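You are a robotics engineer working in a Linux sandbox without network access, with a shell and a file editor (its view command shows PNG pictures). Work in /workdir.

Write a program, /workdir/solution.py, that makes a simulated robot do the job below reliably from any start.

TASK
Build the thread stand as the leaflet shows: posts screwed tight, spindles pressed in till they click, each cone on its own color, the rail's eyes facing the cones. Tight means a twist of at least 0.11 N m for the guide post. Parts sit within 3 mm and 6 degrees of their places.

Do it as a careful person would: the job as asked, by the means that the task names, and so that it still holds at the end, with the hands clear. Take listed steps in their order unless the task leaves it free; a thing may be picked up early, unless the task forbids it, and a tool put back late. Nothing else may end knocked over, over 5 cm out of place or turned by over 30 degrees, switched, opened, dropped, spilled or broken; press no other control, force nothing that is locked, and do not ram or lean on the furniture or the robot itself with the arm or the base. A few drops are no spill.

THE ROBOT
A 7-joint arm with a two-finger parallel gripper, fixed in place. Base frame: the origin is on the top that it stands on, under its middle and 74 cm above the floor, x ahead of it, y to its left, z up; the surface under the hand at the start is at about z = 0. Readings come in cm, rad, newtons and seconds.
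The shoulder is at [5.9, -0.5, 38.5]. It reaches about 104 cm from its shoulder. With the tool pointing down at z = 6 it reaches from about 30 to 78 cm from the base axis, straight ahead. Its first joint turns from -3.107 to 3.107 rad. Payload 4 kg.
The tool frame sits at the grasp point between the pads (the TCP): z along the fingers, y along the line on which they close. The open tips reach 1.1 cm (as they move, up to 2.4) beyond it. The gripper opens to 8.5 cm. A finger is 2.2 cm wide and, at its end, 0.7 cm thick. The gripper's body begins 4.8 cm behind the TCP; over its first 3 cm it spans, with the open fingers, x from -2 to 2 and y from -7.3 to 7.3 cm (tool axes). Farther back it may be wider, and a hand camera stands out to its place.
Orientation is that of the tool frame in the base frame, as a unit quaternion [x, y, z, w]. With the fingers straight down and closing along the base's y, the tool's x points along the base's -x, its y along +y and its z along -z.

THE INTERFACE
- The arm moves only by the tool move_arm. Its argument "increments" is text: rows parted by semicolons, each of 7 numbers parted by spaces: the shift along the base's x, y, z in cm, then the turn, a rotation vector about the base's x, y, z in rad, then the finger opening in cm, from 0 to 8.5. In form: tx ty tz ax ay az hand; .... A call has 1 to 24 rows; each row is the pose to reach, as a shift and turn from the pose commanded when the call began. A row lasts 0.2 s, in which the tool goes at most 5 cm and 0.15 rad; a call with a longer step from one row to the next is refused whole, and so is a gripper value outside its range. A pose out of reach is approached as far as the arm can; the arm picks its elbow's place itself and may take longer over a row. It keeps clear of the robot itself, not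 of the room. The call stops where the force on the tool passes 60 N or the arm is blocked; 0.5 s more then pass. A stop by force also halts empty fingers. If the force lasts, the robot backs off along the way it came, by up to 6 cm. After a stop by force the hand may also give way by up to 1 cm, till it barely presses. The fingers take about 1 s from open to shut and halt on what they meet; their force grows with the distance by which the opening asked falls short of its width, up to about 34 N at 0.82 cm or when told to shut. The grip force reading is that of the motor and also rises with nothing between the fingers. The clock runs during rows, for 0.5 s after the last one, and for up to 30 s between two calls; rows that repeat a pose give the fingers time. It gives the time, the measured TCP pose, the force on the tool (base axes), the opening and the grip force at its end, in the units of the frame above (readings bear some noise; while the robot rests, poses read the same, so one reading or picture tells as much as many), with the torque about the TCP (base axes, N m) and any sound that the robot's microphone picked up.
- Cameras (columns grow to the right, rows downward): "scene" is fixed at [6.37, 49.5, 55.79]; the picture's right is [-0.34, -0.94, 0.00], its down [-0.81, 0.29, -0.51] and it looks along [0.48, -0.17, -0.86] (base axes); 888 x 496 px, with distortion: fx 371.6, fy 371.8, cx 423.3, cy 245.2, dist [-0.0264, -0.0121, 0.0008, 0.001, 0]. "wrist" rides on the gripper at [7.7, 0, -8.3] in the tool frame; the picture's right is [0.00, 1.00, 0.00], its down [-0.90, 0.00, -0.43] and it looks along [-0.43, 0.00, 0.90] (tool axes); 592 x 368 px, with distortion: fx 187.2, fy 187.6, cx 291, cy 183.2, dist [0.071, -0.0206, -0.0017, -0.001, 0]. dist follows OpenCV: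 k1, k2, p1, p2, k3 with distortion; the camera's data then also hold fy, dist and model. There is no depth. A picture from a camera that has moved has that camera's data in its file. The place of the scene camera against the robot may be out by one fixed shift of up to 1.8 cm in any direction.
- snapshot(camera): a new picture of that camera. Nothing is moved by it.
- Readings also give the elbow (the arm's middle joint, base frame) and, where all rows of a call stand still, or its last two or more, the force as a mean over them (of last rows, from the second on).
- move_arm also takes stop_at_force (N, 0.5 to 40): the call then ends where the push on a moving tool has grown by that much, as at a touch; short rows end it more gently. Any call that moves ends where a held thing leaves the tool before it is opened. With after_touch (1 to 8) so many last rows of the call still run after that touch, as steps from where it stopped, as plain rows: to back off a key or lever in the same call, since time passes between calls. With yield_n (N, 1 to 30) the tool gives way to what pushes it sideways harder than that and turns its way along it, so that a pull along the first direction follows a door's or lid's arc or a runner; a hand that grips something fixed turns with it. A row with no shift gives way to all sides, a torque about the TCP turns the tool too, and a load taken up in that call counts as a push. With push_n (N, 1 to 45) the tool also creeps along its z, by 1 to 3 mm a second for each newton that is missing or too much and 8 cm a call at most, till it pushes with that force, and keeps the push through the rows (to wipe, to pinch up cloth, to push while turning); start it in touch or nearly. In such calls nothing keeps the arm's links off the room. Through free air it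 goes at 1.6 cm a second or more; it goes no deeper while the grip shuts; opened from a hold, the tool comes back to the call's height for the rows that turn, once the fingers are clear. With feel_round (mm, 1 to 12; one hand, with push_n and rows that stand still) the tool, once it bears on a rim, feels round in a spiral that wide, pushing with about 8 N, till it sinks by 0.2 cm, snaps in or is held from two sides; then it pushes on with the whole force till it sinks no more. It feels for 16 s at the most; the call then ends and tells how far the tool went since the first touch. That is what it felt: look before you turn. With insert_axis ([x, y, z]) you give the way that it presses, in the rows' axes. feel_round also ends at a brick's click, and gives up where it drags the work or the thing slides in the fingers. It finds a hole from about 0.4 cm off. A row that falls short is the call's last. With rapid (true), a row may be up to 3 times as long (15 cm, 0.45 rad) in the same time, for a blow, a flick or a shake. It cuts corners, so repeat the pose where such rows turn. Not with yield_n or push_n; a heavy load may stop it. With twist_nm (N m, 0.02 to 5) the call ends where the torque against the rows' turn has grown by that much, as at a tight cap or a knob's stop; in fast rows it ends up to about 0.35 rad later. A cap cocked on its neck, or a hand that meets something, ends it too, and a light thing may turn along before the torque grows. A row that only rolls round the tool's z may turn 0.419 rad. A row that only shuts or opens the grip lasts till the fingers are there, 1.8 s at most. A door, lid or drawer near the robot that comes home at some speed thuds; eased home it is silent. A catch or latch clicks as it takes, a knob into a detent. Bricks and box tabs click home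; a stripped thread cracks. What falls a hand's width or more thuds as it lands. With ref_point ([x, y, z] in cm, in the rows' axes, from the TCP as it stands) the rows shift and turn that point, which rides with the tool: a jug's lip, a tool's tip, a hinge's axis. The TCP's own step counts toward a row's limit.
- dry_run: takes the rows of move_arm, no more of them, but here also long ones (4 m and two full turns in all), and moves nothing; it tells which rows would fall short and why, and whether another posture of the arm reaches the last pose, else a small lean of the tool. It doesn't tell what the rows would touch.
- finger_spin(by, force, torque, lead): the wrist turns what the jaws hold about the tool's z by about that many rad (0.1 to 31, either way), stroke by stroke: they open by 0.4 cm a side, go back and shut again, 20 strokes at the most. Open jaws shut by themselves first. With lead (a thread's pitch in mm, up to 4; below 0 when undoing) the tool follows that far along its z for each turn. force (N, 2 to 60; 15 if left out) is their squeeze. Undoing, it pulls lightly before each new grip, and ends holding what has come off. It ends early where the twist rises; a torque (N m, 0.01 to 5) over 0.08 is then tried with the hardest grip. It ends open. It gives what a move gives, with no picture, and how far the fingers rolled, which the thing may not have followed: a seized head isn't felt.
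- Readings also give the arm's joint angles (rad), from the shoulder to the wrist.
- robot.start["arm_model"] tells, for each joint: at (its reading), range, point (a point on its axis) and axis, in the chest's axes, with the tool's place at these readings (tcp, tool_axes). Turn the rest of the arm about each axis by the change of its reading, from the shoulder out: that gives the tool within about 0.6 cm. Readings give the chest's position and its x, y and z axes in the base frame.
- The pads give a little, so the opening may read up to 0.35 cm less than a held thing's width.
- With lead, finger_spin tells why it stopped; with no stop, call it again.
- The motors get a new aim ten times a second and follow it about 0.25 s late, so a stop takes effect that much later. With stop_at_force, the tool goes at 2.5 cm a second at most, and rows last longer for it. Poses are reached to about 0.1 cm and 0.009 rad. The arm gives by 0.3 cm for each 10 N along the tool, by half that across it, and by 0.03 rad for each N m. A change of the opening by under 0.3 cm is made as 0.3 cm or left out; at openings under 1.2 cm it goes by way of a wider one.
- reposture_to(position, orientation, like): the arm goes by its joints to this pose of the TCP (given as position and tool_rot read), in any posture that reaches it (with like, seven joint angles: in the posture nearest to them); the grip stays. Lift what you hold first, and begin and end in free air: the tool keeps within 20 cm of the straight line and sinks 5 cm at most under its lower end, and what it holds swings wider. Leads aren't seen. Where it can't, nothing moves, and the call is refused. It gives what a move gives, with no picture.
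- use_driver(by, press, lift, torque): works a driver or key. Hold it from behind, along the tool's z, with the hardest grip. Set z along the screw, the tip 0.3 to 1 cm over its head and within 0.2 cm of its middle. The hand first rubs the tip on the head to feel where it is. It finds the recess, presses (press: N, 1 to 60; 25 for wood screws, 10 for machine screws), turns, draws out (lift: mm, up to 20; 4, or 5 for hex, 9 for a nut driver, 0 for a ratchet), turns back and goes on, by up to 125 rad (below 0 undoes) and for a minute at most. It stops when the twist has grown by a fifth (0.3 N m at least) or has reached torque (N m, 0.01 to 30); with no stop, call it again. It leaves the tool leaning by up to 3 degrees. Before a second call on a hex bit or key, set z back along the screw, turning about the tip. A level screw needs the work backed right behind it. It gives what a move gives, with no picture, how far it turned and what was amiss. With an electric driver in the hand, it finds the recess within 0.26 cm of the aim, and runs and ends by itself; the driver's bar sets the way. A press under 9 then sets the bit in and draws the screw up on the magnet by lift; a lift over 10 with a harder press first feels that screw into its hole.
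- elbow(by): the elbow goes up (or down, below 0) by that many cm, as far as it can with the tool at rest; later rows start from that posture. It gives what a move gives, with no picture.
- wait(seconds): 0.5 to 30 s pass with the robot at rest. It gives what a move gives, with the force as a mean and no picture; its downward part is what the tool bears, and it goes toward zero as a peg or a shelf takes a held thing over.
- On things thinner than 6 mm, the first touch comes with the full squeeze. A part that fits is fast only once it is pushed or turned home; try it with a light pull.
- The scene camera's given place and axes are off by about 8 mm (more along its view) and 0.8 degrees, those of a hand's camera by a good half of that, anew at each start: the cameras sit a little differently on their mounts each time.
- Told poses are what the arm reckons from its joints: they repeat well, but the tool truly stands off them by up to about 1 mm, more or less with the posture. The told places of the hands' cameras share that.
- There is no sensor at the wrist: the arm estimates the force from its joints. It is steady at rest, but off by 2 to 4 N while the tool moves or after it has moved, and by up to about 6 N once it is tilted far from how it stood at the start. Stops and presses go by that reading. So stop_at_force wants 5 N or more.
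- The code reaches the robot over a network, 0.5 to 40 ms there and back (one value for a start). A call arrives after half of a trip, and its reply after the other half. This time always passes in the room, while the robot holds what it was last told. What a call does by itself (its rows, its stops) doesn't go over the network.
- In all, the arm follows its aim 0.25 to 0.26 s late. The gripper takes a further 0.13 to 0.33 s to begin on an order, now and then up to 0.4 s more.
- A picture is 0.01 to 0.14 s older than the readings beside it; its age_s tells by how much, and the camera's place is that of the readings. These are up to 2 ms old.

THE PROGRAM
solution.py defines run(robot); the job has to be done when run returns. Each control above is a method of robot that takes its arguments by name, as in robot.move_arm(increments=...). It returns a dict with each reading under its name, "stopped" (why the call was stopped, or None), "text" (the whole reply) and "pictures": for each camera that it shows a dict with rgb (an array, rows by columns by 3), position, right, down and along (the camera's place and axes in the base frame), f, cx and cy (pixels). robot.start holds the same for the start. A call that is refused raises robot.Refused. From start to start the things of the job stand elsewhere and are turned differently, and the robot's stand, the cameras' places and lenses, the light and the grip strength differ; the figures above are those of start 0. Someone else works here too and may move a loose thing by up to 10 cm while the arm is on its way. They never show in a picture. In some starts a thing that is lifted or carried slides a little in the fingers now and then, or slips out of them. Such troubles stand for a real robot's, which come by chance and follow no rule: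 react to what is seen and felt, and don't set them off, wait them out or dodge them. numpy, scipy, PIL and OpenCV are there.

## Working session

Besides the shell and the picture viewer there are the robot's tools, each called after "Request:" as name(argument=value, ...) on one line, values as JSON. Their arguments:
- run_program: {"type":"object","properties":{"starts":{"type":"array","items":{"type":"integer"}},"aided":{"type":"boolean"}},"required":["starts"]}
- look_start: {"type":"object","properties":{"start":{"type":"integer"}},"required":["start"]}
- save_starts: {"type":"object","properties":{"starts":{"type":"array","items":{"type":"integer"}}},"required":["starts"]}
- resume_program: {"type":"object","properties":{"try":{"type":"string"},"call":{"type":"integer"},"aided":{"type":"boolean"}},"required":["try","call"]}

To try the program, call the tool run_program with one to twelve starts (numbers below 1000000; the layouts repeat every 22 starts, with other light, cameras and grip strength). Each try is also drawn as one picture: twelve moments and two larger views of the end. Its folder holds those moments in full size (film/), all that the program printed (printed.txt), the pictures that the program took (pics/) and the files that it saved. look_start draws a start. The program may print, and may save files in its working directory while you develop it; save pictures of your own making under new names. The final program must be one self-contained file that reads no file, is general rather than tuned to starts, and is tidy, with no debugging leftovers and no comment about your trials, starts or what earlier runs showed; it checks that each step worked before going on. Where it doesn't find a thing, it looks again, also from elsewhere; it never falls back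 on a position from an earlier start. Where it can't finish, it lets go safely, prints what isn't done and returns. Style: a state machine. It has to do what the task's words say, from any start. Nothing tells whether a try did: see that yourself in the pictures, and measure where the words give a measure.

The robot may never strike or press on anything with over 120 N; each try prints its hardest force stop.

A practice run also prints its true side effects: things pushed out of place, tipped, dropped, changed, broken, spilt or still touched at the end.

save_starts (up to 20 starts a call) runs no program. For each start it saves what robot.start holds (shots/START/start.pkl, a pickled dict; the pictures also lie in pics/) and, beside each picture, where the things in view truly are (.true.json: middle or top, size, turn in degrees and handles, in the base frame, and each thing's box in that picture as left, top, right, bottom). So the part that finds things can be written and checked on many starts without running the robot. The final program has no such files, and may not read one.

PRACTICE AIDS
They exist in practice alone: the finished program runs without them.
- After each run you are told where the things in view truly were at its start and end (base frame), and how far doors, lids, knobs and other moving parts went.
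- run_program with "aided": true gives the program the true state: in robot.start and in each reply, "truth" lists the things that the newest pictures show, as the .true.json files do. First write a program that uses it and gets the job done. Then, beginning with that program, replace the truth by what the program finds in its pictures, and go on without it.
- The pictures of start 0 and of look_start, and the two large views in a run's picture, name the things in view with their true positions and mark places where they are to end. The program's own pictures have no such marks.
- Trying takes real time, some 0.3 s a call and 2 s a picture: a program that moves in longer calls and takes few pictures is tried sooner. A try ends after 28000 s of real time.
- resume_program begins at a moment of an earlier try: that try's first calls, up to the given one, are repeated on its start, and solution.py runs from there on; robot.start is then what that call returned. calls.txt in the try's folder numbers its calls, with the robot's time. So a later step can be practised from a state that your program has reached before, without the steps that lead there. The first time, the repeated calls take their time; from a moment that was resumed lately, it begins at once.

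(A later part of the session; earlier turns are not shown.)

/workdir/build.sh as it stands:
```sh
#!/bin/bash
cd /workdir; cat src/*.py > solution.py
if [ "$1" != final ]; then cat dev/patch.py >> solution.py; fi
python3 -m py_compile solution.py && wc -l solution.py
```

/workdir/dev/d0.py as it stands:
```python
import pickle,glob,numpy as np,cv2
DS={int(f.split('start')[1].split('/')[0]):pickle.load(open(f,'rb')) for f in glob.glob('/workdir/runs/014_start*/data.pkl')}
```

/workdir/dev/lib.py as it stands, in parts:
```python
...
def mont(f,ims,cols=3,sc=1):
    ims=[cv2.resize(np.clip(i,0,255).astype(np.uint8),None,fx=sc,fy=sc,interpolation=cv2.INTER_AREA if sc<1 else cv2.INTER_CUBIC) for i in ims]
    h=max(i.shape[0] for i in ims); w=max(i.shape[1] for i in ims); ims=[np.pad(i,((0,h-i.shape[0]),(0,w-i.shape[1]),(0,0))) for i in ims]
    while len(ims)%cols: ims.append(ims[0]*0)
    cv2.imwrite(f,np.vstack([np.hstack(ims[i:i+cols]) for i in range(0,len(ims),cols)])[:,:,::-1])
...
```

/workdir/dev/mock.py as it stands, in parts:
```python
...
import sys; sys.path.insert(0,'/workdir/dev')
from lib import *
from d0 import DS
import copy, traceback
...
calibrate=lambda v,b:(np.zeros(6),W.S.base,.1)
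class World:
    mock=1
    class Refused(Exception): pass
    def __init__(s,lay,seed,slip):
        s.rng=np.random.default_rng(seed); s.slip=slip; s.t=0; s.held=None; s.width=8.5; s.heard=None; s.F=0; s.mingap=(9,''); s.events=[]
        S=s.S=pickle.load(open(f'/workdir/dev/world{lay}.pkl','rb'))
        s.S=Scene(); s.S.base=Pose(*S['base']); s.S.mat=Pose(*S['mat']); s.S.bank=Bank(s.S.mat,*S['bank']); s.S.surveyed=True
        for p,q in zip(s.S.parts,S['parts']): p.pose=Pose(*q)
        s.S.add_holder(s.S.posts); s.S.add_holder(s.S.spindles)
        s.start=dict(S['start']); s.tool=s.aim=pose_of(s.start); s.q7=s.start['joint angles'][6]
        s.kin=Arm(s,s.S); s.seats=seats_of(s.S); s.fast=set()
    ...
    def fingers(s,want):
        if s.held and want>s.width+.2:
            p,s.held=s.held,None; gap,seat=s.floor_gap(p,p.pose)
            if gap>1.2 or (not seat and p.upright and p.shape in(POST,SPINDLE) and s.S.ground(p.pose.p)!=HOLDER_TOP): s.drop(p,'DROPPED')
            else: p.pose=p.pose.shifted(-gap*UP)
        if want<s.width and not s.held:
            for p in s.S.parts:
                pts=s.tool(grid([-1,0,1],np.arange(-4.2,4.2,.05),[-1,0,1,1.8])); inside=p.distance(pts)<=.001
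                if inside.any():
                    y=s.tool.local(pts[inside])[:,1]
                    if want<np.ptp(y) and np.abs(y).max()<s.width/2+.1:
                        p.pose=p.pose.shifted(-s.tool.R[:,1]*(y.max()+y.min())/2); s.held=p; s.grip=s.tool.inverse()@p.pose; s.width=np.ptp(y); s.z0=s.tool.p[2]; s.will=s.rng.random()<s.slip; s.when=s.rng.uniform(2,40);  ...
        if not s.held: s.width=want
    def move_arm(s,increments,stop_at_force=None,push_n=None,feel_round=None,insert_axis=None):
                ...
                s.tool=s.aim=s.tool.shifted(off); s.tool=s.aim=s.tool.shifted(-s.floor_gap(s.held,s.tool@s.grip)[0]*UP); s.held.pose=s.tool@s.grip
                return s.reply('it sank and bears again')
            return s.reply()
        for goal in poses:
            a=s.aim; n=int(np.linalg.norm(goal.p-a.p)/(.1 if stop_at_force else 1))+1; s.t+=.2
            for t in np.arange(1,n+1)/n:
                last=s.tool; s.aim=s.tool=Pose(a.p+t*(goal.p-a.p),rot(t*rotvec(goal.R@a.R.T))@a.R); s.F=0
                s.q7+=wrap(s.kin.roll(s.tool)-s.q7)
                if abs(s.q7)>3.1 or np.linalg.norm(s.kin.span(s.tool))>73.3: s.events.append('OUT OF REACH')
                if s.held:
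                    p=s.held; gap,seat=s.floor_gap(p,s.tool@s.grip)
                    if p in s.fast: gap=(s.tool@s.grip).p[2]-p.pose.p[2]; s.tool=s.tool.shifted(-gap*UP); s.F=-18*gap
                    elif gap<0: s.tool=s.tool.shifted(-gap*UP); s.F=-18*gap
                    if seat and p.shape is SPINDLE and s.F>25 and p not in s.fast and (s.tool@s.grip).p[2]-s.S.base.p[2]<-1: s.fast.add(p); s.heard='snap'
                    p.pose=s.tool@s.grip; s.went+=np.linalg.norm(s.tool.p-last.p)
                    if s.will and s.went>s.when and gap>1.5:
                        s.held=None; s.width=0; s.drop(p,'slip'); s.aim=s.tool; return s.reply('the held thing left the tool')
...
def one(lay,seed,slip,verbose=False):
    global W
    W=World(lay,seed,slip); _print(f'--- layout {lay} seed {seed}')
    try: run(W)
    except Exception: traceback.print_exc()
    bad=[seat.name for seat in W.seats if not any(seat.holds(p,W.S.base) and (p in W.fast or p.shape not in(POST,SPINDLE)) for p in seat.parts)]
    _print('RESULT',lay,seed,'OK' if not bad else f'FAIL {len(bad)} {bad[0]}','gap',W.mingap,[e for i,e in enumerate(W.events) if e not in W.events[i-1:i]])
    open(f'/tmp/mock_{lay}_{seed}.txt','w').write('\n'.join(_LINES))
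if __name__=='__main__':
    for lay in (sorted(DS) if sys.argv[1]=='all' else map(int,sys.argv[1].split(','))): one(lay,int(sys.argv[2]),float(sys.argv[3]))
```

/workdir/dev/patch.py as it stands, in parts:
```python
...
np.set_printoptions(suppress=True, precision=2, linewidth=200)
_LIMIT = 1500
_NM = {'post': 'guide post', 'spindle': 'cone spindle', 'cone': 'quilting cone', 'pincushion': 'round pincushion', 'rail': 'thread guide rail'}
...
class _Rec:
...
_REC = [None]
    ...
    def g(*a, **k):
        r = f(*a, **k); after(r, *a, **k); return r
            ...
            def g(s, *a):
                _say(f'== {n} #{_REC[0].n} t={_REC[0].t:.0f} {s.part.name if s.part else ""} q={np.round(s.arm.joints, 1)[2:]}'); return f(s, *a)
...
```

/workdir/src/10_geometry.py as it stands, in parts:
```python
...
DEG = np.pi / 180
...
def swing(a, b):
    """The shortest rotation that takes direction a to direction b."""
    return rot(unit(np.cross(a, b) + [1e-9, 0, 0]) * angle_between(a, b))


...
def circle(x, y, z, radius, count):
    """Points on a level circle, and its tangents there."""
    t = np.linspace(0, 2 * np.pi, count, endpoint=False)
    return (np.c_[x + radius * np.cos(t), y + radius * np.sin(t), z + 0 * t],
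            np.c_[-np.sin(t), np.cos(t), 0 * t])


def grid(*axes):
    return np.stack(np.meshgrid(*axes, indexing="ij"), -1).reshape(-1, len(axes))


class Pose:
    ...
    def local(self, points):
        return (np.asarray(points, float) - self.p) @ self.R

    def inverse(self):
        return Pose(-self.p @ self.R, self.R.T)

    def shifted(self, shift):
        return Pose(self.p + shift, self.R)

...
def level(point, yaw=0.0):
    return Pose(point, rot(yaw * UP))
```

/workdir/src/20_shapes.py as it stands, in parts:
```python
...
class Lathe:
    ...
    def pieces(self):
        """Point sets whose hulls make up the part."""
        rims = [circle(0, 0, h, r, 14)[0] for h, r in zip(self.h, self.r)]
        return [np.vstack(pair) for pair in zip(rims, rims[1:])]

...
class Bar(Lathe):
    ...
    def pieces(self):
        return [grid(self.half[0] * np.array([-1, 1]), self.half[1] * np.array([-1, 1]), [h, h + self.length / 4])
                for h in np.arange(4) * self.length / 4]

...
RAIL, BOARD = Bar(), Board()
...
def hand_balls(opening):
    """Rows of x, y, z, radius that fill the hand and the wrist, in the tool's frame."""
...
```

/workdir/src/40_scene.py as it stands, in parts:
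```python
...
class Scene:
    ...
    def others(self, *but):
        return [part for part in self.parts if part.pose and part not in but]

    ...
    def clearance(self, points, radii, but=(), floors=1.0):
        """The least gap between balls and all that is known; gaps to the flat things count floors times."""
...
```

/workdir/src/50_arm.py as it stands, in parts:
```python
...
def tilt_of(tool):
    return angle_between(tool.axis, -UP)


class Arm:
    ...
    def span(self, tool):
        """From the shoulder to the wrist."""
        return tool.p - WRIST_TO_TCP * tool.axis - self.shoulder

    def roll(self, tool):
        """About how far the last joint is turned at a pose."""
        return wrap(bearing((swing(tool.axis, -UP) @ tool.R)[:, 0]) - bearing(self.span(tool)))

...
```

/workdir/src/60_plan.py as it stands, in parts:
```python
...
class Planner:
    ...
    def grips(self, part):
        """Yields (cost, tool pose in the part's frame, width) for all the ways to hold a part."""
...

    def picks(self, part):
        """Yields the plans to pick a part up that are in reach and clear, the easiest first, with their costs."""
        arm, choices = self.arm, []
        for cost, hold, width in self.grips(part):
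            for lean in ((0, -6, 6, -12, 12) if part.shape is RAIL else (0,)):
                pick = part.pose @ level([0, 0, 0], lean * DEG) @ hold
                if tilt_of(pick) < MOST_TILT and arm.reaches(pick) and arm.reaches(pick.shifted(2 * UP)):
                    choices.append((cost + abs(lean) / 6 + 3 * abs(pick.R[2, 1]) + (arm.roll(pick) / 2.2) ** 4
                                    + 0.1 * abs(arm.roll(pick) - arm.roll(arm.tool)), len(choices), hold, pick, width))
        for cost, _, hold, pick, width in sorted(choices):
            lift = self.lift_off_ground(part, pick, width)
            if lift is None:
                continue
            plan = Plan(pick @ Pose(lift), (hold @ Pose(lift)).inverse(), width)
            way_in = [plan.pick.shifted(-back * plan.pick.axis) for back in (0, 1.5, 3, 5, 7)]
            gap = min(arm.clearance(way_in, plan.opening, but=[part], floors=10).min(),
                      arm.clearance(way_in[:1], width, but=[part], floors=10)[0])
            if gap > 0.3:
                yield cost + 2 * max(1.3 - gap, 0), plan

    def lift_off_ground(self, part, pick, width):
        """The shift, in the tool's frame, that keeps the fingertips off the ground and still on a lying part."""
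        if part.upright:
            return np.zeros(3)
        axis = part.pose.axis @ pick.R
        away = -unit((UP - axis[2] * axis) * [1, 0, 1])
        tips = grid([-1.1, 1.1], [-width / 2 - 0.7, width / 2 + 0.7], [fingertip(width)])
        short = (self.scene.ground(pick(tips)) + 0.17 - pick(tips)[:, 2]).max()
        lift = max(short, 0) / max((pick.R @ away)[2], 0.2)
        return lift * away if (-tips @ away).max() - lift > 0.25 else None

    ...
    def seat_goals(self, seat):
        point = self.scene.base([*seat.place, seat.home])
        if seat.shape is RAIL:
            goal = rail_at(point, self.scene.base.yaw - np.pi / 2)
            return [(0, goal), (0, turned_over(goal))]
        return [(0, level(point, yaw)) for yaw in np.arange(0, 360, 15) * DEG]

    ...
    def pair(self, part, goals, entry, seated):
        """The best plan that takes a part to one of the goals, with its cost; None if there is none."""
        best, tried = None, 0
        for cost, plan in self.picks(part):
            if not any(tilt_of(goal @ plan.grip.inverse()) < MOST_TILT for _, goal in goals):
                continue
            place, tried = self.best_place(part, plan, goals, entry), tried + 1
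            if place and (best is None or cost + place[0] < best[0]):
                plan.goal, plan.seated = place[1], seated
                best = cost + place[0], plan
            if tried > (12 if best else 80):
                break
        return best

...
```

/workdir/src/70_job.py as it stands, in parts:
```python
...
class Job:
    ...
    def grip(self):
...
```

```bash
cd /workdir && export OMP_NUM_THREADS=1; (timeout 550 python3 dev/mock.py 0,1,2,8,12,15 0 0 > /tmp/m0.txt 2>&1 &  timeout 550 python3 dev/mock.py 17,18,23,26,31,33 0 0 > /tmp/m1.txt 2>&1; wait); cat /tmp/m0.txt /tmp/m1.txt | cut -c1-250
```

```text
Traceback (most recent call last):
  File "/workdir/dev/mock.py", line 157, in one
    try: run(W)
         ~~~^^^
  File "<string>", line 76, in run
  File "/workdir/src/70_job.py", line 32, in run
    state = state() if steps < MOST_STEPS else self.finish()
            ~~~~~^^
  File "<string>", line 55, in g
  File "/workdir/src/70_job.py", line 46, in find_base
    fixed = View(self.robot.snapshot(camera="scene")["pictures"]["scene"], np.zeros(6))
  File "/workdir/src/30_vision.py", line 32, in __init__
    u, _, vt = np.linalg.svd(np.column_stack([picture["right"], picture["down"], picture["along"]]))
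                                              ~~~~~~~^^^^^^^^^
KeyError: 'right'
Traceback (most recent call last):
  File "/workdir/dev/mock.py", line 157, in one
    try: run(W)
         ~~~^^^
  File "<string>", line 76, in run
  File "/workdir/src/70_job.py", line 32, in run
    state = state() if steps < MOST_STEPS else self.finish()
            ~~~~~^^
  File "<string>", line 55, in g
  File "/workdir/src/70_job.py", line 46, in find_base
    fixed = View(self.robot.snapshot(camera="scene")["pictures"]["scene"], np.zeros(6))
  File "/workdir/src/30_vision.py", line 32, in __init__
    u, _, vt = np.linalg.svd(np.column_stack([picture["right"], picture["down"], picture["along"]]))
                                              ~~~~~~~^^^^^^^^^
KeyError: 'right'
Traceback (most recent call last):
  File "/workdir/dev/mock.py", line 157, in one
    try: run(W)
         ~~~^^^
  File "<string>", line 76, in run
  File "/workdir/src/70_job.py", line 32, in run
    state = state() if steps < MOST_STEPS else self.finish()
            ~~~~~^^
  File "<string>", line 55, in g
  File "/workdir/src/70_job.py", line 46, in find_base
    fixed = View(self.robot.snapshot(camera="scene")["pictures"]["scene"], np.zeros(6))
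  File "/workdir/src/30_vision.py", line 32, in __init__
    u, _, vt = np.linalg.svd(np.column_stack([picture["right"], picture["down"], picture["along"]]))
                                              ~~~~~~~^^^^^^^^^
KeyError: 'right'
Traceback (most recent call last):
  File "/workdir/dev/mock.py", line 157, in one
    try: run(W)
         ~~~^^^
  File "<string>", line 76, in run
  File "/workdir/src/70_job.py", line 32, in run
    state = state() if steps < MOST_STEPS else self.finish()
            ~~~~~^^
  File "<string>", line 55, in g
  File "/workdir/src/70_job.py", line 46, in find_base
    fixed = View(self.robot.snapshot(camera="scene")["pictures"]["scene"], np.zeros(6))
  File "/workdir/src/30_vision.py", line 32, in __init__
    u, _, vt = np.linalg.svd(np.column_stack([picture["right"], picture["down"], picture["along"]]))
                                              ~~~~~~~^^^^^^^^^
KeyError: 'right'
Traceback (most recent call last):
  File "/workdir/dev/mock.py", line 157, in one
    try: run(W)
         ~~~^^^
  File "<string>", line 76, in run
  File "/workdir/src/70_job.py", line 32, in run
    state = state() if steps < MOST_STEPS else self.finish()
            ~~~~~^^
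  File "<string>", line 55, in g
  File "/workdir/src/70_job.py", line 46, in find_base
    fixed = View(self.robot.snapshot(camera="scene")["pictures"]["scene"], np.zeros(6))
  File "/workdir/src/30_vision.py", line 32, in __init__
    u, _, vt = np.linalg.svd(np.column_stack([picture["right"], picture["down"], picture["along"]]))
                                              ~~~~~~~^^^^^^^^^
KeyError: 'right'
Traceback (most recent call last):
  File "/workdir/dev/mock.py", line 157, in one
    try: run(W)
         ~~~^^^
  File "<string>", line 76, in run
  File "/workdir/src/70_job.py", line 32, in run
    state = state() if steps < MOST_STEPS else self.finish()
            ~~~~~^^
  File "<string>", line 55, in g
  File "/workdir/src/70_job.py", line 46, in find_base
    fixed = View(self.robot.snapshot(camera="scene")["pictures"]["scene"], np.zeros(6))
  File "/workdir/src/30_vision.py", line 32, in __init__
    u, _, vt = np.linalg.svd(np.column_stack([picture["right"], picture["down"], picture["along"]]))
                                              ~~~~~~~^^^^^^^^^
KeyError: 'right'
--- layout 0 seed 0
real 0s cpu 1s calls 1 robot 0 {'snapshot': 0}
RESULT 0 0 FAIL 10 a guide post screwed onto its stud gap (9, '') []
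--- layout 1 seed 0
real 0s cpu 1s calls 1 robot 0 {'snapshot': 0}
RESULT 1 0 FAIL 10 a guide post screwed onto its stud gap (9, '') []
--- layout 2 seed 0
real 0s cpu 1s calls 1 robot 0 {'snapshot': 0}
RESULT 2 0 FAIL 10 a guide post screwed onto its stud gap (9, '') []
--- layout 8 seed 0
real 0s cpu 1s calls 1 robot 0 {'snapshot': 0}
RESULT 8 0 FAIL 10 a guide post screwed onto its stud gap (9, '') []
--- layout 12 seed 0
real 0s cpu 1s calls 1 robot 0 {'snapshot': 0}
RESULT 12 0 FAIL 10 a guide post screwed onto its stud gap (9, '') []
--- layout 15 seed 0
real 0s cpu 1s calls 1 robot 0 {'snapshot': 0}
RESULT 15 0 FAIL 10 a guide post screwed onto its stud gap (9, '') []
Traceback (most recent call last):
  File "/workdir/dev/mock.py", line 157, in one
    try: run(W)
         ~~~^^^
  File "<string>", line 76, in run
  File "/workdir/src/70_job.py", line 32, in run
    state = state() if steps < MOST_STEPS else self.finish()
            ~~~~~^^
  File "<string>", line 55, in g
  File "/workdir/src/70_job.py", line 46, in find_base
    fixed = View(self.robot.snapshot(camera="scene")["pictures"]["scene"], np.zeros(6))
  File "/workdir/src/30_vision.py", line 32, in __init__
    u, _, vt = np.linalg.svd(np.column_stack([picture["right"], picture["down"], picture["along"]]))
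                                              ~~~~~~~^^^^^^^^^
KeyError: 'right'
Traceback (most recent call last):
  File "/workdir/dev/mock.py", line 157, in one
    try: run(W)
         ~~~^^^
  File "<string>", line 76, in run
  File "/workdir/src/70_job.py", line 32, in run
    state = state() if steps < MOST_STEPS else self.finish()
            ~~~~~^^
  File "<string>", line 55, in g
  File "/workdir/src/70_job.py", line 46, in find_base
    fixed = View(self.robot.snapshot(camera="scene")["pictures"]["scene"], np.zeros(6))
  File "/workdir/src/30_vision.py", line 32, in __init__
    u, _, vt = np.linalg.svd(np.column_stack([picture["right"], picture["down"], picture["along"]]))
                                              ~~~~~~~^^^^^^^^^
KeyError: 'right'
Traceback (most recent call last):
  File "/workdir/dev/mock.py", line 157, in one
    try: run(W)
         ~~~^^^
  File "<string>", line 76, in run
  File "/workdir/src/70_job.py", line 32, in run
    state = state() if steps < MOST_STEPS else self.finish()
            ~~~~~^^
  File "<string>", line 55, in g
  File "/workdir/src/70_job.py", line 46, in find_base
    fixed = View(self.robot.snapshot(camera="scene")["pictures"]["scene"], np.zeros(6))
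  File "/workdir/src/30_vision.py", line 32, in __init__
    u, _, vt = np.linalg.svd(np.column_stack([picture["right"], picture["down"], picture["along"]]))
                                              ~~~~~~~^^^^^^^^^
KeyError: 'right'
Traceback (most recent call last):
  File "/workdir/dev/mock.py", line 157, in one
    try: run(W)
         ~~~^^^
  File "<string>", line 76, in run
  File "/workdir/src/70_job.py", line 32, in run
    state = state() if steps < MOST_STEPS else self.finish()
            ~~~~~^^
  File "<string>", line 55, in g
  File "/workdir/src/70_job.py", line 46, in find_base
    fixed = View(self.robot.snapshot(camera="scene")["pictures"]["scene"], np.zeros(6))
  File "/workdir/src/30_vision.py", line 32, in __init__
    u, _, vt = np.linalg.svd(np.column_stack([picture["right"], picture["down"], picture["along"]]))
                                              ~~~~~~~^^^^^^^^^
KeyError: 'right'
Traceback (most recent call last):
  File "/workdir/dev/mock.py", line 157, in one
    try: run(W)
         ~~~^^^
  File "<string>", line 76, in run
  File "/workdir/src/70_job.py", line 32, in run
    state = state() if steps < MOST_STEPS else self.finish()
            ~~~~~^^
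  File "<string>", line 55, in g
  File "/workdir/src/70_job.py", line 46, in find_base
    fixed = View(self.robot.snapshot(camera="scene")["pictures"]["scene"], np.zeros(6))
  File "/workdir/src/30_vision.py", line 32, in __init__
    u, _, vt = np.linalg.svd(np.column_stack([picture["right"], picture["down"], picture["along"]]))
                                              ~~~~~~~^^^^^^^^^
KeyError: 'right'
Traceback (most recent call last):
  File "/workdir/dev/mock.py", line 157, in one
    try: run(W)
         ~~~^^^
  File "<string>", line 76, in run
  File "/workdir/src/70_job.py", line 32, in run
    state = state() if steps < MOST_STEPS else self.finish()
            ~~~~~^^
  File "<string>", line 55, in g
  File "/workdir/src/70_job.py", line 46, in find_base
    fixed = View(self.robot.snapshot(camera="scene")["pictures"]["scene"], np.zeros(6))
  File "/workdir/src/30_vision.py", line 32, in __init__
    u, _, vt = np.linalg.svd(np.column_stack([picture["right"], picture["down"], picture["along"]]))
                                              ~~~~~~~^^^^^^^^^
KeyError: 'right'
--- layout 17 seed 0
real 0s cpu 1s calls 1 robot 0 {'snapshot': 0}
RESULT 17 0 FAIL 10 a guide post screwed onto its stud gap (9, '') []
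--- layout 18 seed 0
real 0s cpu 1s calls 1 robot 0 {'snapshot': 0}
RESULT 18 0 FAIL 10 a guide post screwed onto its stud gap (9, '') []
--- layout 23 seed 0
real 0s cpu 1s calls 1 robot 0 {'snapshot': 0}
RESULT 23 0 FAIL 10 a guide post screwed onto its stud gap (9, '') []
--- layout 26 seed 0
real 0s cpu 1s calls 1 robot 0 {'snapshot': 0}
RESULT 26 0 FAIL 10 a guide post screwed onto its stud gap (9, '') []
--- layout 31 seed 0
real 0s cpu 1s calls 1 robot 0 {'snapshot': 0}
RESULT 31 0 FAIL 10 a guide post screwed onto its stud gap (9, '') []
--- layout 33 seed 0
real 0s cpu 1s calls 1 robot 0 {'snapshot': 0}
RESULT 33 0 FAIL 10 a guide post screwed onto its stud gap (9, '') []
```

```bash
cd /workdir && export OMP_NUM_THREADS=1; sed -i 's/^from lib import \*$/exec(open("\/workdir\/dev\/lib.py").read())/; s/^from d0 import DS$/DS=[0,1,2,8,12,15,17,18,23,26,31,33]/; s/except Exception: traceback.print_exc()/except Exception: _print("".join(traceback.format_exc().splitlines(True)[-7:]))/' dev/mock.py
timeout 550 python3 dev/mock.py 0 0 0 2>&1 | cut -c1-250 | head -40
```

```text
--- layout 0 seed 0
guide@182 guide@321 spind@348 spind@374 spind@400 pink@425 yello@446 blue@475 pincu@499 rail@527 [531] The thread stand is built.
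real 7s cpu 7s calls 245 robot 531 {'snapshot': 0, 'dry_run': 0, 'move_arm': 1, 'finger_spin': 0}
RESULT 0 0 OK gap (0.18, 'ground', 224) []
```

```bash
cd /workdir && export OMP_NUM_THREADS=1; (timeout 550 python3 dev/mock.py 1,2,8,12,15 0 0 > /tmp/m0.txt 2>&1 &  timeout 550 python3 dev/mock.py 17,18,23,26,31,33 0 0 > /tmp/m1.txt 2>&1; wait); cat /tmp/m0.txt /tmp/m1.txt | grep -v "^real\|^---" | cut -c1-250; grep "plan roll" /tmp/mock_0_0.txt /tmp/mock_1_0.txt /tmp/mock_2_0.txt | cut -c10-
```

```text
guide@180 guide@319 spind@342 spind@366 spind@390 pink@453 yello@479 blue@501 pincu@521 rail@545 [549] The thread stand is built.
RESULT 1 0 OK gap (0.25, 'ground', 162) []
guide@180 guide@319 spind@342 spind@367 spind@391 pink@414 yello@436 blue@461 pincu@514 rail@538 [542] The thread stand is built.
RESULT 2 0 OK gap (0.06, 'ground', 211) ['OUT OF REACH']
guide@179 guide@319 spind@342 spind@367 spind@391 pink@414 yello@438 blue@460 pincu@476 rail@501 [505] The thread stand is built.
RESULT 8 0 OK gap (0.2, 'ground', 219) []
guide@179 guide@319 spind@342 spind@366 spind@391 pink@413 yello@438 blue@459 pincu@479 rail@508 [512] The thread stand is built.
RESULT 12 0 OK gap (0.17, 'ground', 219) []
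guide@180 guide@318 spind@341 spind@363 spind@388 pink@411 yello@435 blue@458 pincu@478 [482] make_plan: there is no way to grip the rail
[488] make_plan: there is no way to grip the rail
[493] make_plan: there is no way to grip the rail
[498] make_plan: there is no way to grip the rail
[504] make_plan: there is no way to grip the rail
[509] make_plan: there is no way to grip the rail
[515] make_plan: there is no way to grip the rail
[520] make_plan: there is no way to grip the rail
[525] make_plan: there is no way to grip the rail
[531] make_plan: there is no way to grip the rail
[536] make_plan: there is no way to grip the rail
[542] make_plan: there is no way to grip the rail
[547] make_plan: there is no way to grip the rail
[552] Not done: the rail on the posts' pins
RESULT 15 0 FAIL 1 the rail on the posts' pins gap (0.53, 'spindle', 138) []
guide@180 guide@321 spind@343 spind@370 spind@394 pink@418 yello@444 blue@470 pincu@523 rail@547 [551] The thread stand is built.
RESULT 17 0 OK gap (0.07, 'ground', 214) []
guide@180 guide@319 spind@342 spind@367 spind@391 pink@414 yello@441 blue@466 pincu@482 rail@520 [524] The thread stand is built.
RESULT 18 0 OK gap (0.16, 'ground', 223) []
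guide@180 guide@319 spind@342 spind@366 spind@391 pink@454 yello@479 blue@501 pincu@521 rail@545 [549] The thread stand is built.
RESULT 23 0 OK gap (0.23, 'ground', 162) []
guide@179 guide@318 spind@342 spind@366 spind@390 pink@412 yello@442 blue@462 pincu@484 rail@508 [512] The thread stand is built.
RESULT 26 0 OK gap (0.1, 'ground', 221) []
guide@179 guide@319 spind@342 spind@366 spind@390 pink@414 yello@440 blue@461 pincu@478 [483] make_plan: there is no way to grip the rail
[488] make_plan: there is no way to grip the rail
[493] make_plan: there is no way to grip the rail
[498] make_plan: there is no way to grip the rail
[503] make_plan: there is no way to grip the rail
[508] make_plan: there is no way to grip the rail
[513] make_plan: there is no way to grip the rail
[518] make_plan: there is no way to grip the rail
[523] make_plan: there is no way to grip the rail
[528] make_plan: there is no way to grip the rail
[533] make_plan: there is no way to grip the rail
[538] make_plan: there is no way to grip the rail
[543] make_plan: there is no way to grip the rail
[548] Not done: the rail on the posts' pins
RESULT 31 0 FAIL 1 the rail on the posts' pins gap (0.56, 'spindle', 95) []
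guide@180 guide@319 spind@342 spind@364 spind@387 pink@411 yello@436 blue@500 pincu@519 rail@542 [546] The thread stand is built.
RESULT 33 0 OK gap (0.06, 'ground', 196) []
_0_0.txt:   plan roll 40 tilt 0 hold [ 0.   0.  12.8] -> seated True [27.04 53.68  4.14] roll 36 tilt 0
_0_0.txt:   plan roll 36 tilt 0 hold [ 0.   0.  12.8] -> seated True [43.42 41.53  4.14] roll 27 tilt 0
_0_0.txt:   plan roll 46 tilt 0 hold [0.   0.   5.95] -> seated True [24.49 46.83  2.54] roll 52 tilt 0
_0_0.txt:   plan roll 14 tilt 0 hold [0.   0.   5.95] -> seated True [31.07 41.93  2.54] roll 16 tilt 0
_0_0.txt:   plan roll 27 tilt 0 hold [0.   0.   5.95] -> seated True [37.67 37.08  2.54] roll 40 tilt 0
_0_0.txt:   plan roll 40 tilt 20 hold [-0.  -0.   6.3] -> seated True [24.52 46.82  3.74] roll 62 tilt 20
_0_0.txt:   plan roll 67 tilt 0 hold [0.  0.  6.3] -> seated True [31.06 41.98  3.74] roll 76 tilt 0
_0_0.txt:   plan roll -44 tilt 0 hold [0.  0.  6.3] -> seated True [37.66 37.07  3.74] roll -50 tilt 0
_0_0.txt:   plan roll -42 tilt 10 hold [-0.   -0.    3.25] -> seated True [44.36 32.78  3.74] roll -92 tilt 10
_0_0.txt:   plan roll 57 tilt 0 hold [0.   1.96 8.9 ] -> seated True [44.58 40.71 18.89] roll 88 tilt 0
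_1_0.txt:   plan roll 46 tilt 1 hold [ 0.   0.  12.8] -> seated True [43.8  27.72  4.24] roll 39 tilt 0
_1_0.txt:   plan roll 27 tilt 1 hold [ 0.   0.  12.8] -> seated True [29.26 42.09  4.24] roll 29 tilt 0
_1_0.txt:   plan roll 19 tilt 0 hold [0.   0.   5.95] -> seated True [47.33 34.1   2.64] roll 20 tilt 0
_1_0.txt:   plan roll 22 tilt 0 hold [0.   0.   5.95] -> seated True [41.49 39.86  2.64] roll 27 tilt 0
_1_0.txt:   plan roll 17 tilt 0 hold [0.   0.   5.95] -> seated True [35.65 45.67  2.64] roll 18 tilt 0
_1_0.txt:   plan roll 45 tilt 19 hold [0.   0.48 6.3 ] -> seated False [17.94 64.21  3.89] roll -113 tilt 20
_1_0.txt:   plan roll 98 tilt 52 hold [0.   0.29 6.3 ] -> seated True [47.37 34.08  3.84] roll 61 tilt 42
_1_0.txt:   plan roll 48 tilt 0 hold [0.  0.  6.3] -> seated True [41.51 39.88  3.84] roll 42 tilt 0
_1_0.txt:   plan roll 40 tilt 20 hold [-0.  -0.   6.3] -> seated True [35.69 45.64  3.84] roll 104 tilt 20
_1_0.txt:   plan roll -23 tilt 20 hold [-0.    0.    3.25] -> seated True [29.64 50.9   3.84] roll -91 tilt 20
_1_0.txt:   plan roll -98 tilt 0 hold [-0.  -1.9 14.3] -> seated True [44.78 26.73 18.99] roll -97 tilt 0
_2_0.txt:   plan roll 37 tilt 1 hold [ 0.   0.  12.8] -> seated True [54.44 23.35  4.22] roll 34 tilt 0
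_2_0.txt:   plan roll 33 tilt 1 hold [ 0.   0.  12.8] -> seated True [40.1  37.92  4.22] roll 27 tilt 0
_2_0.txt:   plan roll 27 tilt 0 hold [0.   0.   5.95] -> seated True [58.07 29.68  2.62] roll 30 tilt 0
_2_0.txt:   plan roll 30 tilt 0 hold [0.   0.   5.95] -> seated True [52.3  35.52  2.62] roll 23 tilt 0
_2_0.txt:   plan roll 24 tilt 0 hold [0.   0.   5.95] -> seated True [46.55 41.42  2.62] roll 14 tilt 0
_2_0.txt:   plan roll 9 tilt 0 hold [0.  0.  6.3] -> seated True [58.1  29.67  3.82] roll 15 tilt 0
_2_0.txt:   plan roll -14 tilt 20 hold [-0.   0.   6.3] -> seated True [52.29 35.58  3.82] roll -27 tilt 20
_2_0.txt:   plan roll 30 tilt 10 hold [ 0.  -0.   6.3] -> seated True [46.54 41.41  3.82] roll 109 tilt 10
_2_0.txt:   plan roll 55 tilt 30 hold [0.76 1.31 3.25] -> seated False [20.83 56.95  3.49] roll 65 tilt 30
_2_0.txt:   plan roll 54 tilt 48 hold [0.   0.26 3.25] -> seated True [40.65 46.76  3.82] roll -90 tilt 42
_2_0.txt:   plan roll -102 tilt 0 hold [0.   1.96 8.9 ] -> seated True [39.18 38.86 18.97] roll -85 tilt 0
```

```bash
cd /workdir && export OMP_NUM_THREADS=1; cat > dev/top.py <<'E'
def topview(S,f,tools=(),extra=()):
    im=np.full((640,640,3),255,np.uint8); P=lambda p:tuple(((np.array([p[0],-p[1]])-[-15,-95])*6.2).astype(int))
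    def poly(pts,c,t=1): cv2.polylines(im,[cv2.convexHull(np.array([P(p) for p in pts]))],True,c,t)
    poly(S.mat(grid([-44,44],[-19,19],[0])),(150,150,150)); poly(S.base(grid([-13.2,19.8],[-4,9],[0])),(0,120,200))
    for x,c in zip(S.bank.stations,S.bank.clear): cv2.circle(im,P(S.mat([x,19+c,0])),1,(0,0,0),-1)
    for p in S.others():
        for pc in p.shape.pieces(): poly(p.pose(pc),{'p':(200,0,255),'y':(0,200,200),'b':(255,0,0),'r':(160,160,0),'g':(0,50,110),'s':(0,0,0)}[p.name[0]])
        if p.shape is RAIL:
            for h in RAIL.eyes: cv2.circle(im,P(p.pose([2.4,0,h])),5,(0,160,200),1)
    cv2.circle(im,P([0,0]),10,(0,0,0),2)
    for t in tools:
        b=hand_balls(4)
        for c,r in zip(t(b[:,:3]),b[:,3]): cv2.circle(im,P(c),int(r*6.2),(0,180,0),1)
    if f: cv2.imwrite(f,im)
    return im[:,:,::-1]
E
cat > /tmp/r1.py <<'E'
import sys; sys.argv=['x']; src=open('/workdir/dev/mock.py').read().replace("__name__=='__main__'","0"); exec(src); exec(open('/workdir/dev/top.py').read())
ims=[]
for lay in (15,31):
    one(lay,0,0); J=_REC[0].job; S=J.scene; pl=J.planner; part=S.rail; arm=J.arm
    ims.append(topview(S,None)); _print(part.middle,part.pose.R)
    for cost,hold,width in pl.grips(part):
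        for lean in (0,-6,6,-12,12):
            pick=part.pose@level([0,0,0],lean*DEG)@hold
            if tilt_of(pick)<1: _print(cost,lean,f'{tilt_of(pick)/DEG:.0f} span {np.linalg.norm(arm.span(pick)):.1f} roll {arm.roll(pick)/DEG:.0f}', arm.clearance([pick],4.2,but=[part],floors=1))
    for c,plan in pl.picks(part):
        _print('pick',c,plan.grip.inverse().p,[(round(arm.roll(g@plan.grip.inverse())/DEG),round(tilt_of(g@plan.grip.inverse())/DEG),arm.clearance([g@plan.grip.inverse()],3.6,but=[part])) for _,g in pl.seat_goals(J.seat)])
mont('/workdir/v/a.png',ims,2)
E
python3 /tmp/r1.py | grep -v "no way"
```

```text
--- layout 15 seed 0
[552] Not done: the rail on the posts' pins
real 10s cpu 11s calls 343 robot 552 {'snapshot': 0, 'dry_run': 0, 'move_arm': 1, 'finger_spin': 0}
RESULT 15 0 FAIL 1 the rail on the posts' pins gap (0.53, 'spindle', 138) []
[50.45 62.22  1.97] [[-0.72 -0.01  0.7 ]
 [-0.7  -0.   -0.72]
 [ 0.01 -1.   -0.  ]]
0.9 0 0 span 77.4 roll -102 [-1.49]
0.9 -6 6 span 80.6 roll -102 [-1.22]
0.9 6 6 span 74.3 roll -103 [-1.74]
0.9 -12 12 span 83.7 roll -101 [-1.15]
0.9 12 12 span 71.2 roll -103 [-1.97]
0.9 0 0 span 76.5 roll 82 [-1.5]
0.9 -6 6 span 79.7 roll 82 [-1.23]
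0.9 6 6 span 73.3 roll 81 [-1.75]
0.9 -12 12 span 82.9 roll 82 [-1.23]
0.9 12 12 span 70.2 roll 81 [-1.98]
1.6666666666666667 0 0 span 77.9 roll -104 [-1.49]
1.6666666666666667 -6 6 span 81.1 roll -103 [-1.22]
1.6666666666666667 6 6 span 74.8 roll -104 [-1.74]
1.6666666666666667 -12 12 span 84.2 roll -103 [-1.12]
1.6666666666666667 12 12 span 71.8 roll -105 [-1.97]
1.6666666666666667 0 0 span 76.2 roll 84 [-1.51]
1.6666666666666667 -6 6 span 79.4 roll 84 [-1.24]
1.6666666666666667 6 6 span 73.0 roll 83 [-1.76]
1.6666666666666667 -12 12 span 82.6 roll 84 [-1.27]
1.6666666666666667 12 12 span 69.8 roll 83 [-1.99]
--- layout 31 seed 0
[548] Not done: the rail on the posts' pins
real 11s cpu 21s calls 343 robot 548 {'snapshot': 0, 'dry_run': 0, 'move_arm': 1, 'finger_spin': 0}
RESULT 31 0 FAIL 1 the rail on the posts' pins gap (0.56, 'spindle', 95) []
[48.55 62.66  1.9 ] [[-0.64 -0.02  0.76]
 [-0.76 -0.02 -0.64]
 [ 0.03 -1.   -0.  ]]
0.9 0 2 span 77.1 roll -98 [-1.65]
0.9 -6 8 span 80.3 roll -98 [-1.89]
0.9 6 4 span 73.9 roll -98 [-1.76]
0.9 -12 14 span 83.5 roll -97 [-2.11]
0.9 12 10 span 70.8 roll -99 [-1.99]
0.9 0 2 span 76.6 roll 86 [-1.62]
0.9 -6 8 span 79.8 roll 86 [-1.82]
0.9 6 4 span 73.4 roll 86 [-1.77]
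0.9 -12 14 span 83.0 roll 86 [-2.05]
0.9 12 10 span 70.2 roll 86 [-2.]
1.6666666666666667 0 2 span 77.5 roll -100 [-1.64]
1.6666666666666667 -6 8 span 80.7 roll -99 [-1.89]
1.6666666666666667 6 4 span 74.3 roll -100 [-1.76]
1.6666666666666667 -12 14 span 83.9 roll -99 [-2.11]
1.6666666666666667 12 10 span 71.2 roll -100 [-1.99]
1.6666666666666667 0 2 span 76.5 roll 88 [-1.52]
1.6666666666666667 -6 8 span 79.7 roll 88 [-1.63]
1.6666666666666667 6 4 span 73.2 roll 88 [-1.77]
1.6666666666666667 -12 14 span 82.9 roll 88 [-1.86]
1.6666666666666667 12 10 span 70.1 roll 88 [-2.]
```

View /workdir/v/a.png

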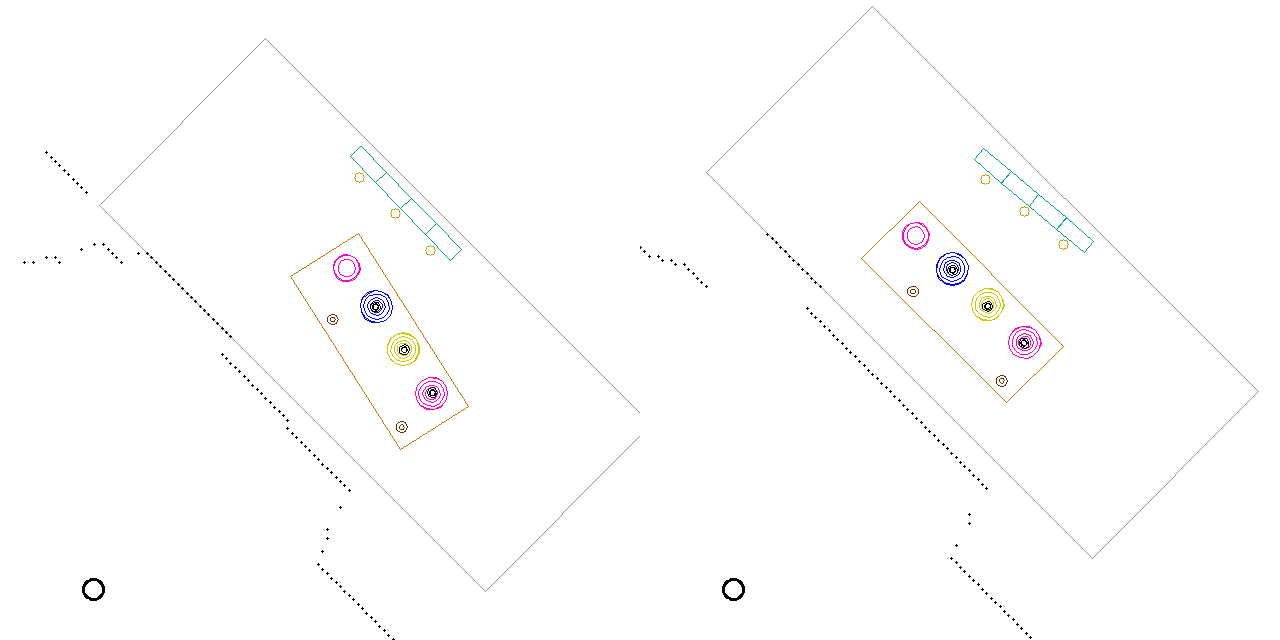

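```bash
cd /workdir && export OMP_NUM_THREADS=1; python3 - <<'E'
s=open('src/60_plan.py').read()
s=s.replace('''    def picks(self, part):
        """Yields the plans to pick a part up that are in reach and clear, the easiest first, with their costs."""
        arm, choices = self.arm, []
        for cost, hold, width in self.grips(part):
            for lean in ((0, -6, 6, -12, 12) if part.shape is RAIL else (0,)):
''','''    def picks(self, part, square=True):
        """Yields the plans to pick a part up that are in reach and clear, the easiest first, with their costs.

        A rail that is only to be fetched nearer need not be gripped square to its faces.
        """
        arm, choices = self.arm, []
        for cost, hold, width in self.grips(part):
            for lean in ([0] if square or part.shape is not RAIL else range(-18, 19, 3)):
''')
s=s.replace("cost + abs(lean) / 6 + 3","cost + abs(lean) / 3 + 3")
s=s.replace('''        return lift * away if (-tips @ away).max() - lift > 0.25 else None''','''        return lift * away if (-tips @ away).max() - lift > (-0.25 if part.shape is RAIL else 0.25) else None''')
s=s.replace("for cost, plan in self.picks(part):\n            if not any","for cost, plan in self.picks(part, seated):\n            if not any")
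open('src/60_plan.py','w').write(s)
s=open('dev/mock.py').read()
s=s.replace("s.events.append('OUT OF REACH')","s.events.append(f'OUT OF REACH {_REC[0].n} {s.q7:.1f}')")
s=s.replace("p.pose=p.pose.shifted(-s.tool.R[:,1]*(y.max()+y.min())/2); s.held=p","y=square(p,s.tool,y); p.pose=p.pose.shifted(-s.tool.R[:,1]*(y.max()+y.min())/2); s.held=p")
s=s.replace("class World:","""def square(p,tool,y):
    if p.shape is not RAIL: return y
    k=int(abs(p.pose.R[:,1]@tool.R[:,1])>.7); n=p.pose.R[:,k]*np.sign(p.pose.R[:,k]@tool.R[:,1]); R=swing(n,tool.R[:,1]); c=p.middle
    p.pose=Pose(c+R@(p.pose.p-c),R@p.pose.R); return tool.local(c)[1]+np.array([-1,1])*RAIL.half[k]
class World:""")
open('dev/mock.py','w').write(s)
E
(timeout 550 python3 dev/mock.py 2,15,31 0 0 > /tmp/m0.txt 2>&1 &  timeout 550 python3 dev/mock.py 0,1,8,12,17 1 0.3 > /tmp/m1.txt 2>&1; wait); cat /tmp/m0.txt /tmp/m1.txt | grep -v "^---" | cut -c1-350; grep "plan roll" /tmp/mock_15_0.txt /tmp/mock_31_0.txt | tail -n 14 | cut -c10-
```

```text
guide@180 guide@319 spind@342 spind@367 spind@391 pink@414 yello@436 blue@461 pincu@514 rail@538 [542] The thread stand is built.
real 13s cpu 13s calls 275 robot 542 {'snapshot': 0, 'dry_run': 0, 'move_arm': 2, 'finger_spin': 0}
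RESULT 2 0 OK gap (0.06, 'ground', 211) ['OUT OF REACH 226 0.9', 'OUT OF REACH 227 0.9']
guide@180 guide@318 spind@341 spind@363 spind@388 pink@411 yello@435 blue@458 pincu@478 rail@528 [532] The thread stand is built.
real 8s cpu 21s calls 266 robot 532 {'snapshot': 0, 'dry_run': 0, 'move_arm': 1, 'finger_spin': 0}
RESULT 15 0 OK gap (0.14, 'ground', 219) []
guide@179 guide@319 spind@342 spind@366 spind@390 pink@414 yello@440 blue@461 pincu@478 rail@532 [535] The thread stand is built.
real 9s cpu 30s calls 266 robot 535 {'snapshot': 0, 'dry_run': 0, 'move_arm': 2, 'finger_spin': 0}
RESULT 31 0 OK gap (0.12, 'ground', 244) []
[53] carry: the guide post slipped out of the fingers
guide@200 guide@380 spind@406 [421] carry: the spindle slipped out of the fingers
[439] carry: the spindle slipped out of the fingers
[486] carry: the spindle slipped out of the fingers
spind@515 spind@591 [604] carry: the pink cone slipped out of the fingers
[621] carry: the pink cone slipped out of the fingers
pink@651 yello@672 blue@700 pincu@724 rail@752 [756] The thread stand is built.
real 34s cpu 34s calls 494 robot 756 {'snapshot': 0, 'dry_run': 0, 'move_arm': 3, 'finger_spin': 0}
RESULT 0 1 OK gap (-0.42, 'pink cone', 383) ['slip guide post lying z2.2', 'slip spindle lying z4.6', 'slip spindle lying z2.0', 'slip spindle up z5.5', 'slip pink cone lying z3.6', 'slip pink cone up z6.0']
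[52] carry: the guide post slipped out of the fingers
[68] carry: the guide post slipped out of the fingers
[77] make_plan: there is no way to grip the guide post
[83] make_plan: there is no way to grip the guide post
[88] make_plan: there is no way to grip the guide post
[93] make_plan: there is no way to grip the guide post
[98] make_plan: there is no way to grip the guide post
[103] make_plan: there is no way to grip the guide post
[108] make_plan: there is no way to grip the guide post
[113] make_plan: there is no way to grip the guide post
[118] make_plan: there is no way to grip the guide post
[123] make_plan: there is no way to grip the guide post
[128] make_plan: there is no way to grip the guide post
[133] Not done: a guide post screwed onto its stud; a guide post screwed onto its stud; a spindle pressed into the pink ring; a spindle pressed into the yellow ring; a spindle pressed into the blue ring; the pink cone on its spindle; the yellow cone on its spindle; the blue cone on its spindle; the pincushion in the brass ring; the rail on the post
real 58s cpu 89s calls 203 robot 133 {'snapshot': 0, 'dry_run': 0, 'move_arm': 0}
RESULT 1 1 FAIL 10 a guide post screwed onto its stud gap (0.82, 'guide post', 49) ['slip guide post lying z3.6', 'slip guide post lying z2.2']
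[53] carry: the guide post slipped out of the fingers
guide@197 guide@354 spind@377 [389] carry: the spindle slipped out of the fingers
spind@415 [426] carry: the spindle slipped out of the fingers
[445] carry: the spindle slipped out of the fingers
spind@492 pink@515 yello@539 [550] carry: the blue cone slipped out of the fingers
blue@610 pincu@627 rail@651 [656] The thread stand is built.
real 19s cpu 108s calls 403 robot 656 {'snapshot': 0, 'dry_run': 0, 'move_arm': 2, 'finger_spin': 0}
RESULT 8 1 OK gap (0.15, 'ground', 321) ['slip guide post lying z4.8', 'slip spindle up z8.1', 'slip spindle lying z2.0', 'slip blue cone lying z3.6']
[53] carry: the guide post slipped out of the fingers
guide@197 guide@354 spind@378 [390] carry: the spindle slipped out of the fingers
spind@415 [426] carry: the spindle slipped out of the fingers
spind@502 pink@524 yello@549 [560] carry: the blue cone slipped out of the fingers
blue@585 pincu@606 rail@635 [639] The thread stand is built.
real 17s cpu 124s calls 385 robot 639 {'snapshot': 0, 'dry_run': 0, 'move_arm': 3, 'finger_spin': 0}
RESULT 12 1 OK gap (0.3, 'ground', 96) ['slip guide post lying z4.8', 'slip spindle up z8.1', 'slip spindle lying z2.0', 'slip blue cone up z6.0']
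[53] carry: the guide post slipped out of the fingers
guide@197 [201] make_plan: there is no way to grip the guide post
[206] make_plan: there is no way to grip the guide post
[212] make_plan: there is no way to grip the guide post
[217] make_plan: there is no way to grip the guide post
[222] make_plan: there is no way to grip the guide post
[227] make_plan: there is no way to grip the guide post
[232] make_plan: there is no way to grip the guide post
[237] make_plan: there is no way to grip the guide post
[242] make_plan: there is no way to grip the guide post
[247] make_plan: there is no way to grip the guide post
[252] make_plan: there is no way to grip the guide post
[257] make_plan: there is no way to grip the guide post
[262] make_plan: there is no way to grip the guide post
[267] Not done: a guide post screwed onto its stud; a spindle pressed into the pink ring; a spindle pressed into the yellow ring; a spindle pressed into the blue ring; the pink cone on its spindle; the yellow cone on its spindle; the blue cone on its spindle; the pincushion in the brass ring; the rail on the posts' pins
real 84s cpu 201s calls 220 robot 267 {'snapshot': 0, 'dry_run': 0, 'move_arm': 1, 'finger_spin': 0}
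RESULT 17 1 FAIL 9 a guide post screwed onto its stud gap (0.82, 'guide post', 49) ['slip guide post lying z3.6']
_15_0.txt:   plan roll 37 tilt 0 hold [0.   0.   3.25] -> seated True [41.08 51.9   3.87] roll 34 tilt 0
_15_0.txt:   plan roll 81 tilt 9 hold [-0.   -2.14 14.3 ] -> seated False [15.73 66.97  1.95] roll 47 tilt 0
_15_0.txt:   plan roll 47 tilt 0 hold [-0.   -1.98 14.3 ] -> seated True [50.48 24.96 19.02] roll -103 tilt 0
_31_0.txt:   plan roll 40 tilt 1 hold [ 0.   0.  12.8] -> seated True [43.41 33.52  4.24] roll 33 tilt 0
_31_0.txt:   plan roll 37 tilt 1 hold [ 0.   0.  12.8] -> seated True [28.99 47.97  4.24] roll 41 tilt 0
_31_0.txt:   plan roll 29 tilt 0 hold [0.   0.   5.95] -> seated True [46.94 39.88  2.64] roll 31 tilt 0
_31_0.txt:   plan roll 31 tilt 0 hold [0.   0.   5.95] -> seated True [41.16 45.72  2.64] roll 23 tilt 0
_31_0.txt:   plan roll 12 tilt 0 hold [0.   0.   5.95] -> seated True [35.37 51.51  2.64] roll 15 tilt 0
_31_0.txt:   plan roll 12 tilt 0 hold [0.  0.  6.3] -> seated True [46.96 39.9   3.84] roll 16 tilt 0
_31_0.txt:   plan roll 34 tilt 0 hold [0.  0.  6.3] -> seated True [41.14 45.73  3.84] roll 38 tilt 0
_31_0.txt:   plan roll 23 tilt 20 hold [-0.  -0.   6.3] -> seated True [35.35 51.51  3.84] roll 100 tilt 20
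_31_0.txt:   plan roll 44 tilt 0 hold [0.   0.   3.25] -> seated True [29.4  56.81  3.84] roll 37 tilt 0
_31_0.txt:   plan roll 86 tilt 7 hold [-0.  -2.1 14.3] -> seated False [ 0.75 63.77  1.95] roll 83 tilt 2
_31_0.txt:   plan roll 83 tilt 2 hold [-0.   -1.85 14.3 ] -> seated True [44.4  32.52 18.99] roll -101 tilt 0
```

```bash
cd /workdir && for d in runs/014_start*; do echo $d $(stat -c '%y' $d/data.pkl | cut -c12-19) $(stat -c '%y' $d/printed.txt | cut -c12-19) $(tail -n 1 $d/calls.txt | cut -c1-60); done; ls -la --time-style=full-iso runs/013_start5 | head -5; ls runs/014_start0; tail -3 runs/014_start0/printed.txt; grep -n "#22[4-8]" /tmp/mock_2_0.txt; ./build.sh
```

```text
runs/014_start0 11:15:08 11:13:22 26 33.2 s snapshot
runs/014_start1 11:14:41 11:12:48 26 34.2 s snapshot
runs/014_start12 11:14:37 11:12:48 26 33.4 s snapshot
runs/014_start15 11:15:53 11:14:02 26 33.5 s snapshot
runs/014_start17 11:15:51 11:14:02 26 34.2 s snapshot
runs/014_start18 11:15:52 11:14:06 26 33.5 s snapshot
runs/014_start2 11:15:12 11:13:24 26 34.1 s snapshot
runs/014_start23 11:14:40 11:12:48 26 33.4 s snapshot
runs/014_start26 11:15:53 11:14:05 25 32.7 s snapshot
runs/014_start31 11:15:07 11:13:21 26 33.7 s snapshot
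runs/014_start33 11:15:07 11:13:21 26 34.0 s snapshot
runs/014_start8 11:14:33 11:12:45 26 32.8 s snapshot
total 1440
drwxr-xr-x  4 agent agent    4096 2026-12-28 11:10:47.491829856 +0000 .
drwxr-xr-x 27 agent agent    4096 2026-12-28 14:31:38.732270319 +0000 ..
-rw-r--r--  1 agent agent    1851 1970-01-01 00:00:00.000000000 +0000 calls.txt
drwxr-xr-x  2 agent agent    4096 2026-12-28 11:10:47.479829855 +0000 film
calls.txt
data.pkl
film
film.png
pics
printed.txt
solution.py
225:   measure #225 pincushion q=0.80 at [18.91 58.11  3.35] err [-0.11  0.01 -0.06] tilt 90.0/90 yaw 150.0/None
226:== grip #225 t=493 pincushion q=[0.  0.  0.  0.  0.9]
227:   #227 move_a {'stop_a': 10} [np.float64(17.87), np.float64(58.83), np.float64(3.66)] F [0, 0, 0] w 6.18   
228:== carry #228 t=498 pincushion q=[0.  0.  0.  0.  0.9]
1797 solution.py
```

```bash
cd /workdir && export OMP_NUM_THREADS=1; sed -i 's/^_LIMIT = 1500/_LIMIT = 1300/' dev/patch.py; sed -i "s/_LIMIT = 1500/_LIMIT = 1300/; s/s.rng=np.random.default_rng(seed)/s.rng=np.random.default_rng(seed*100+lay)/" dev/mock.py; ./build.sh; (nohup sh -c 'for s in 2 3 4; do python3 dev/mock.py all $s 0.25; done' > /tmp/mb0.txt 2>&1 &) ; (nohup sh -c 'for s in 5 6 7; do python3 dev/mock.py all $s 0.25; done' > /tmp/mb1.txt 2>&1 &)
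```

```text
1797 solution.py
```

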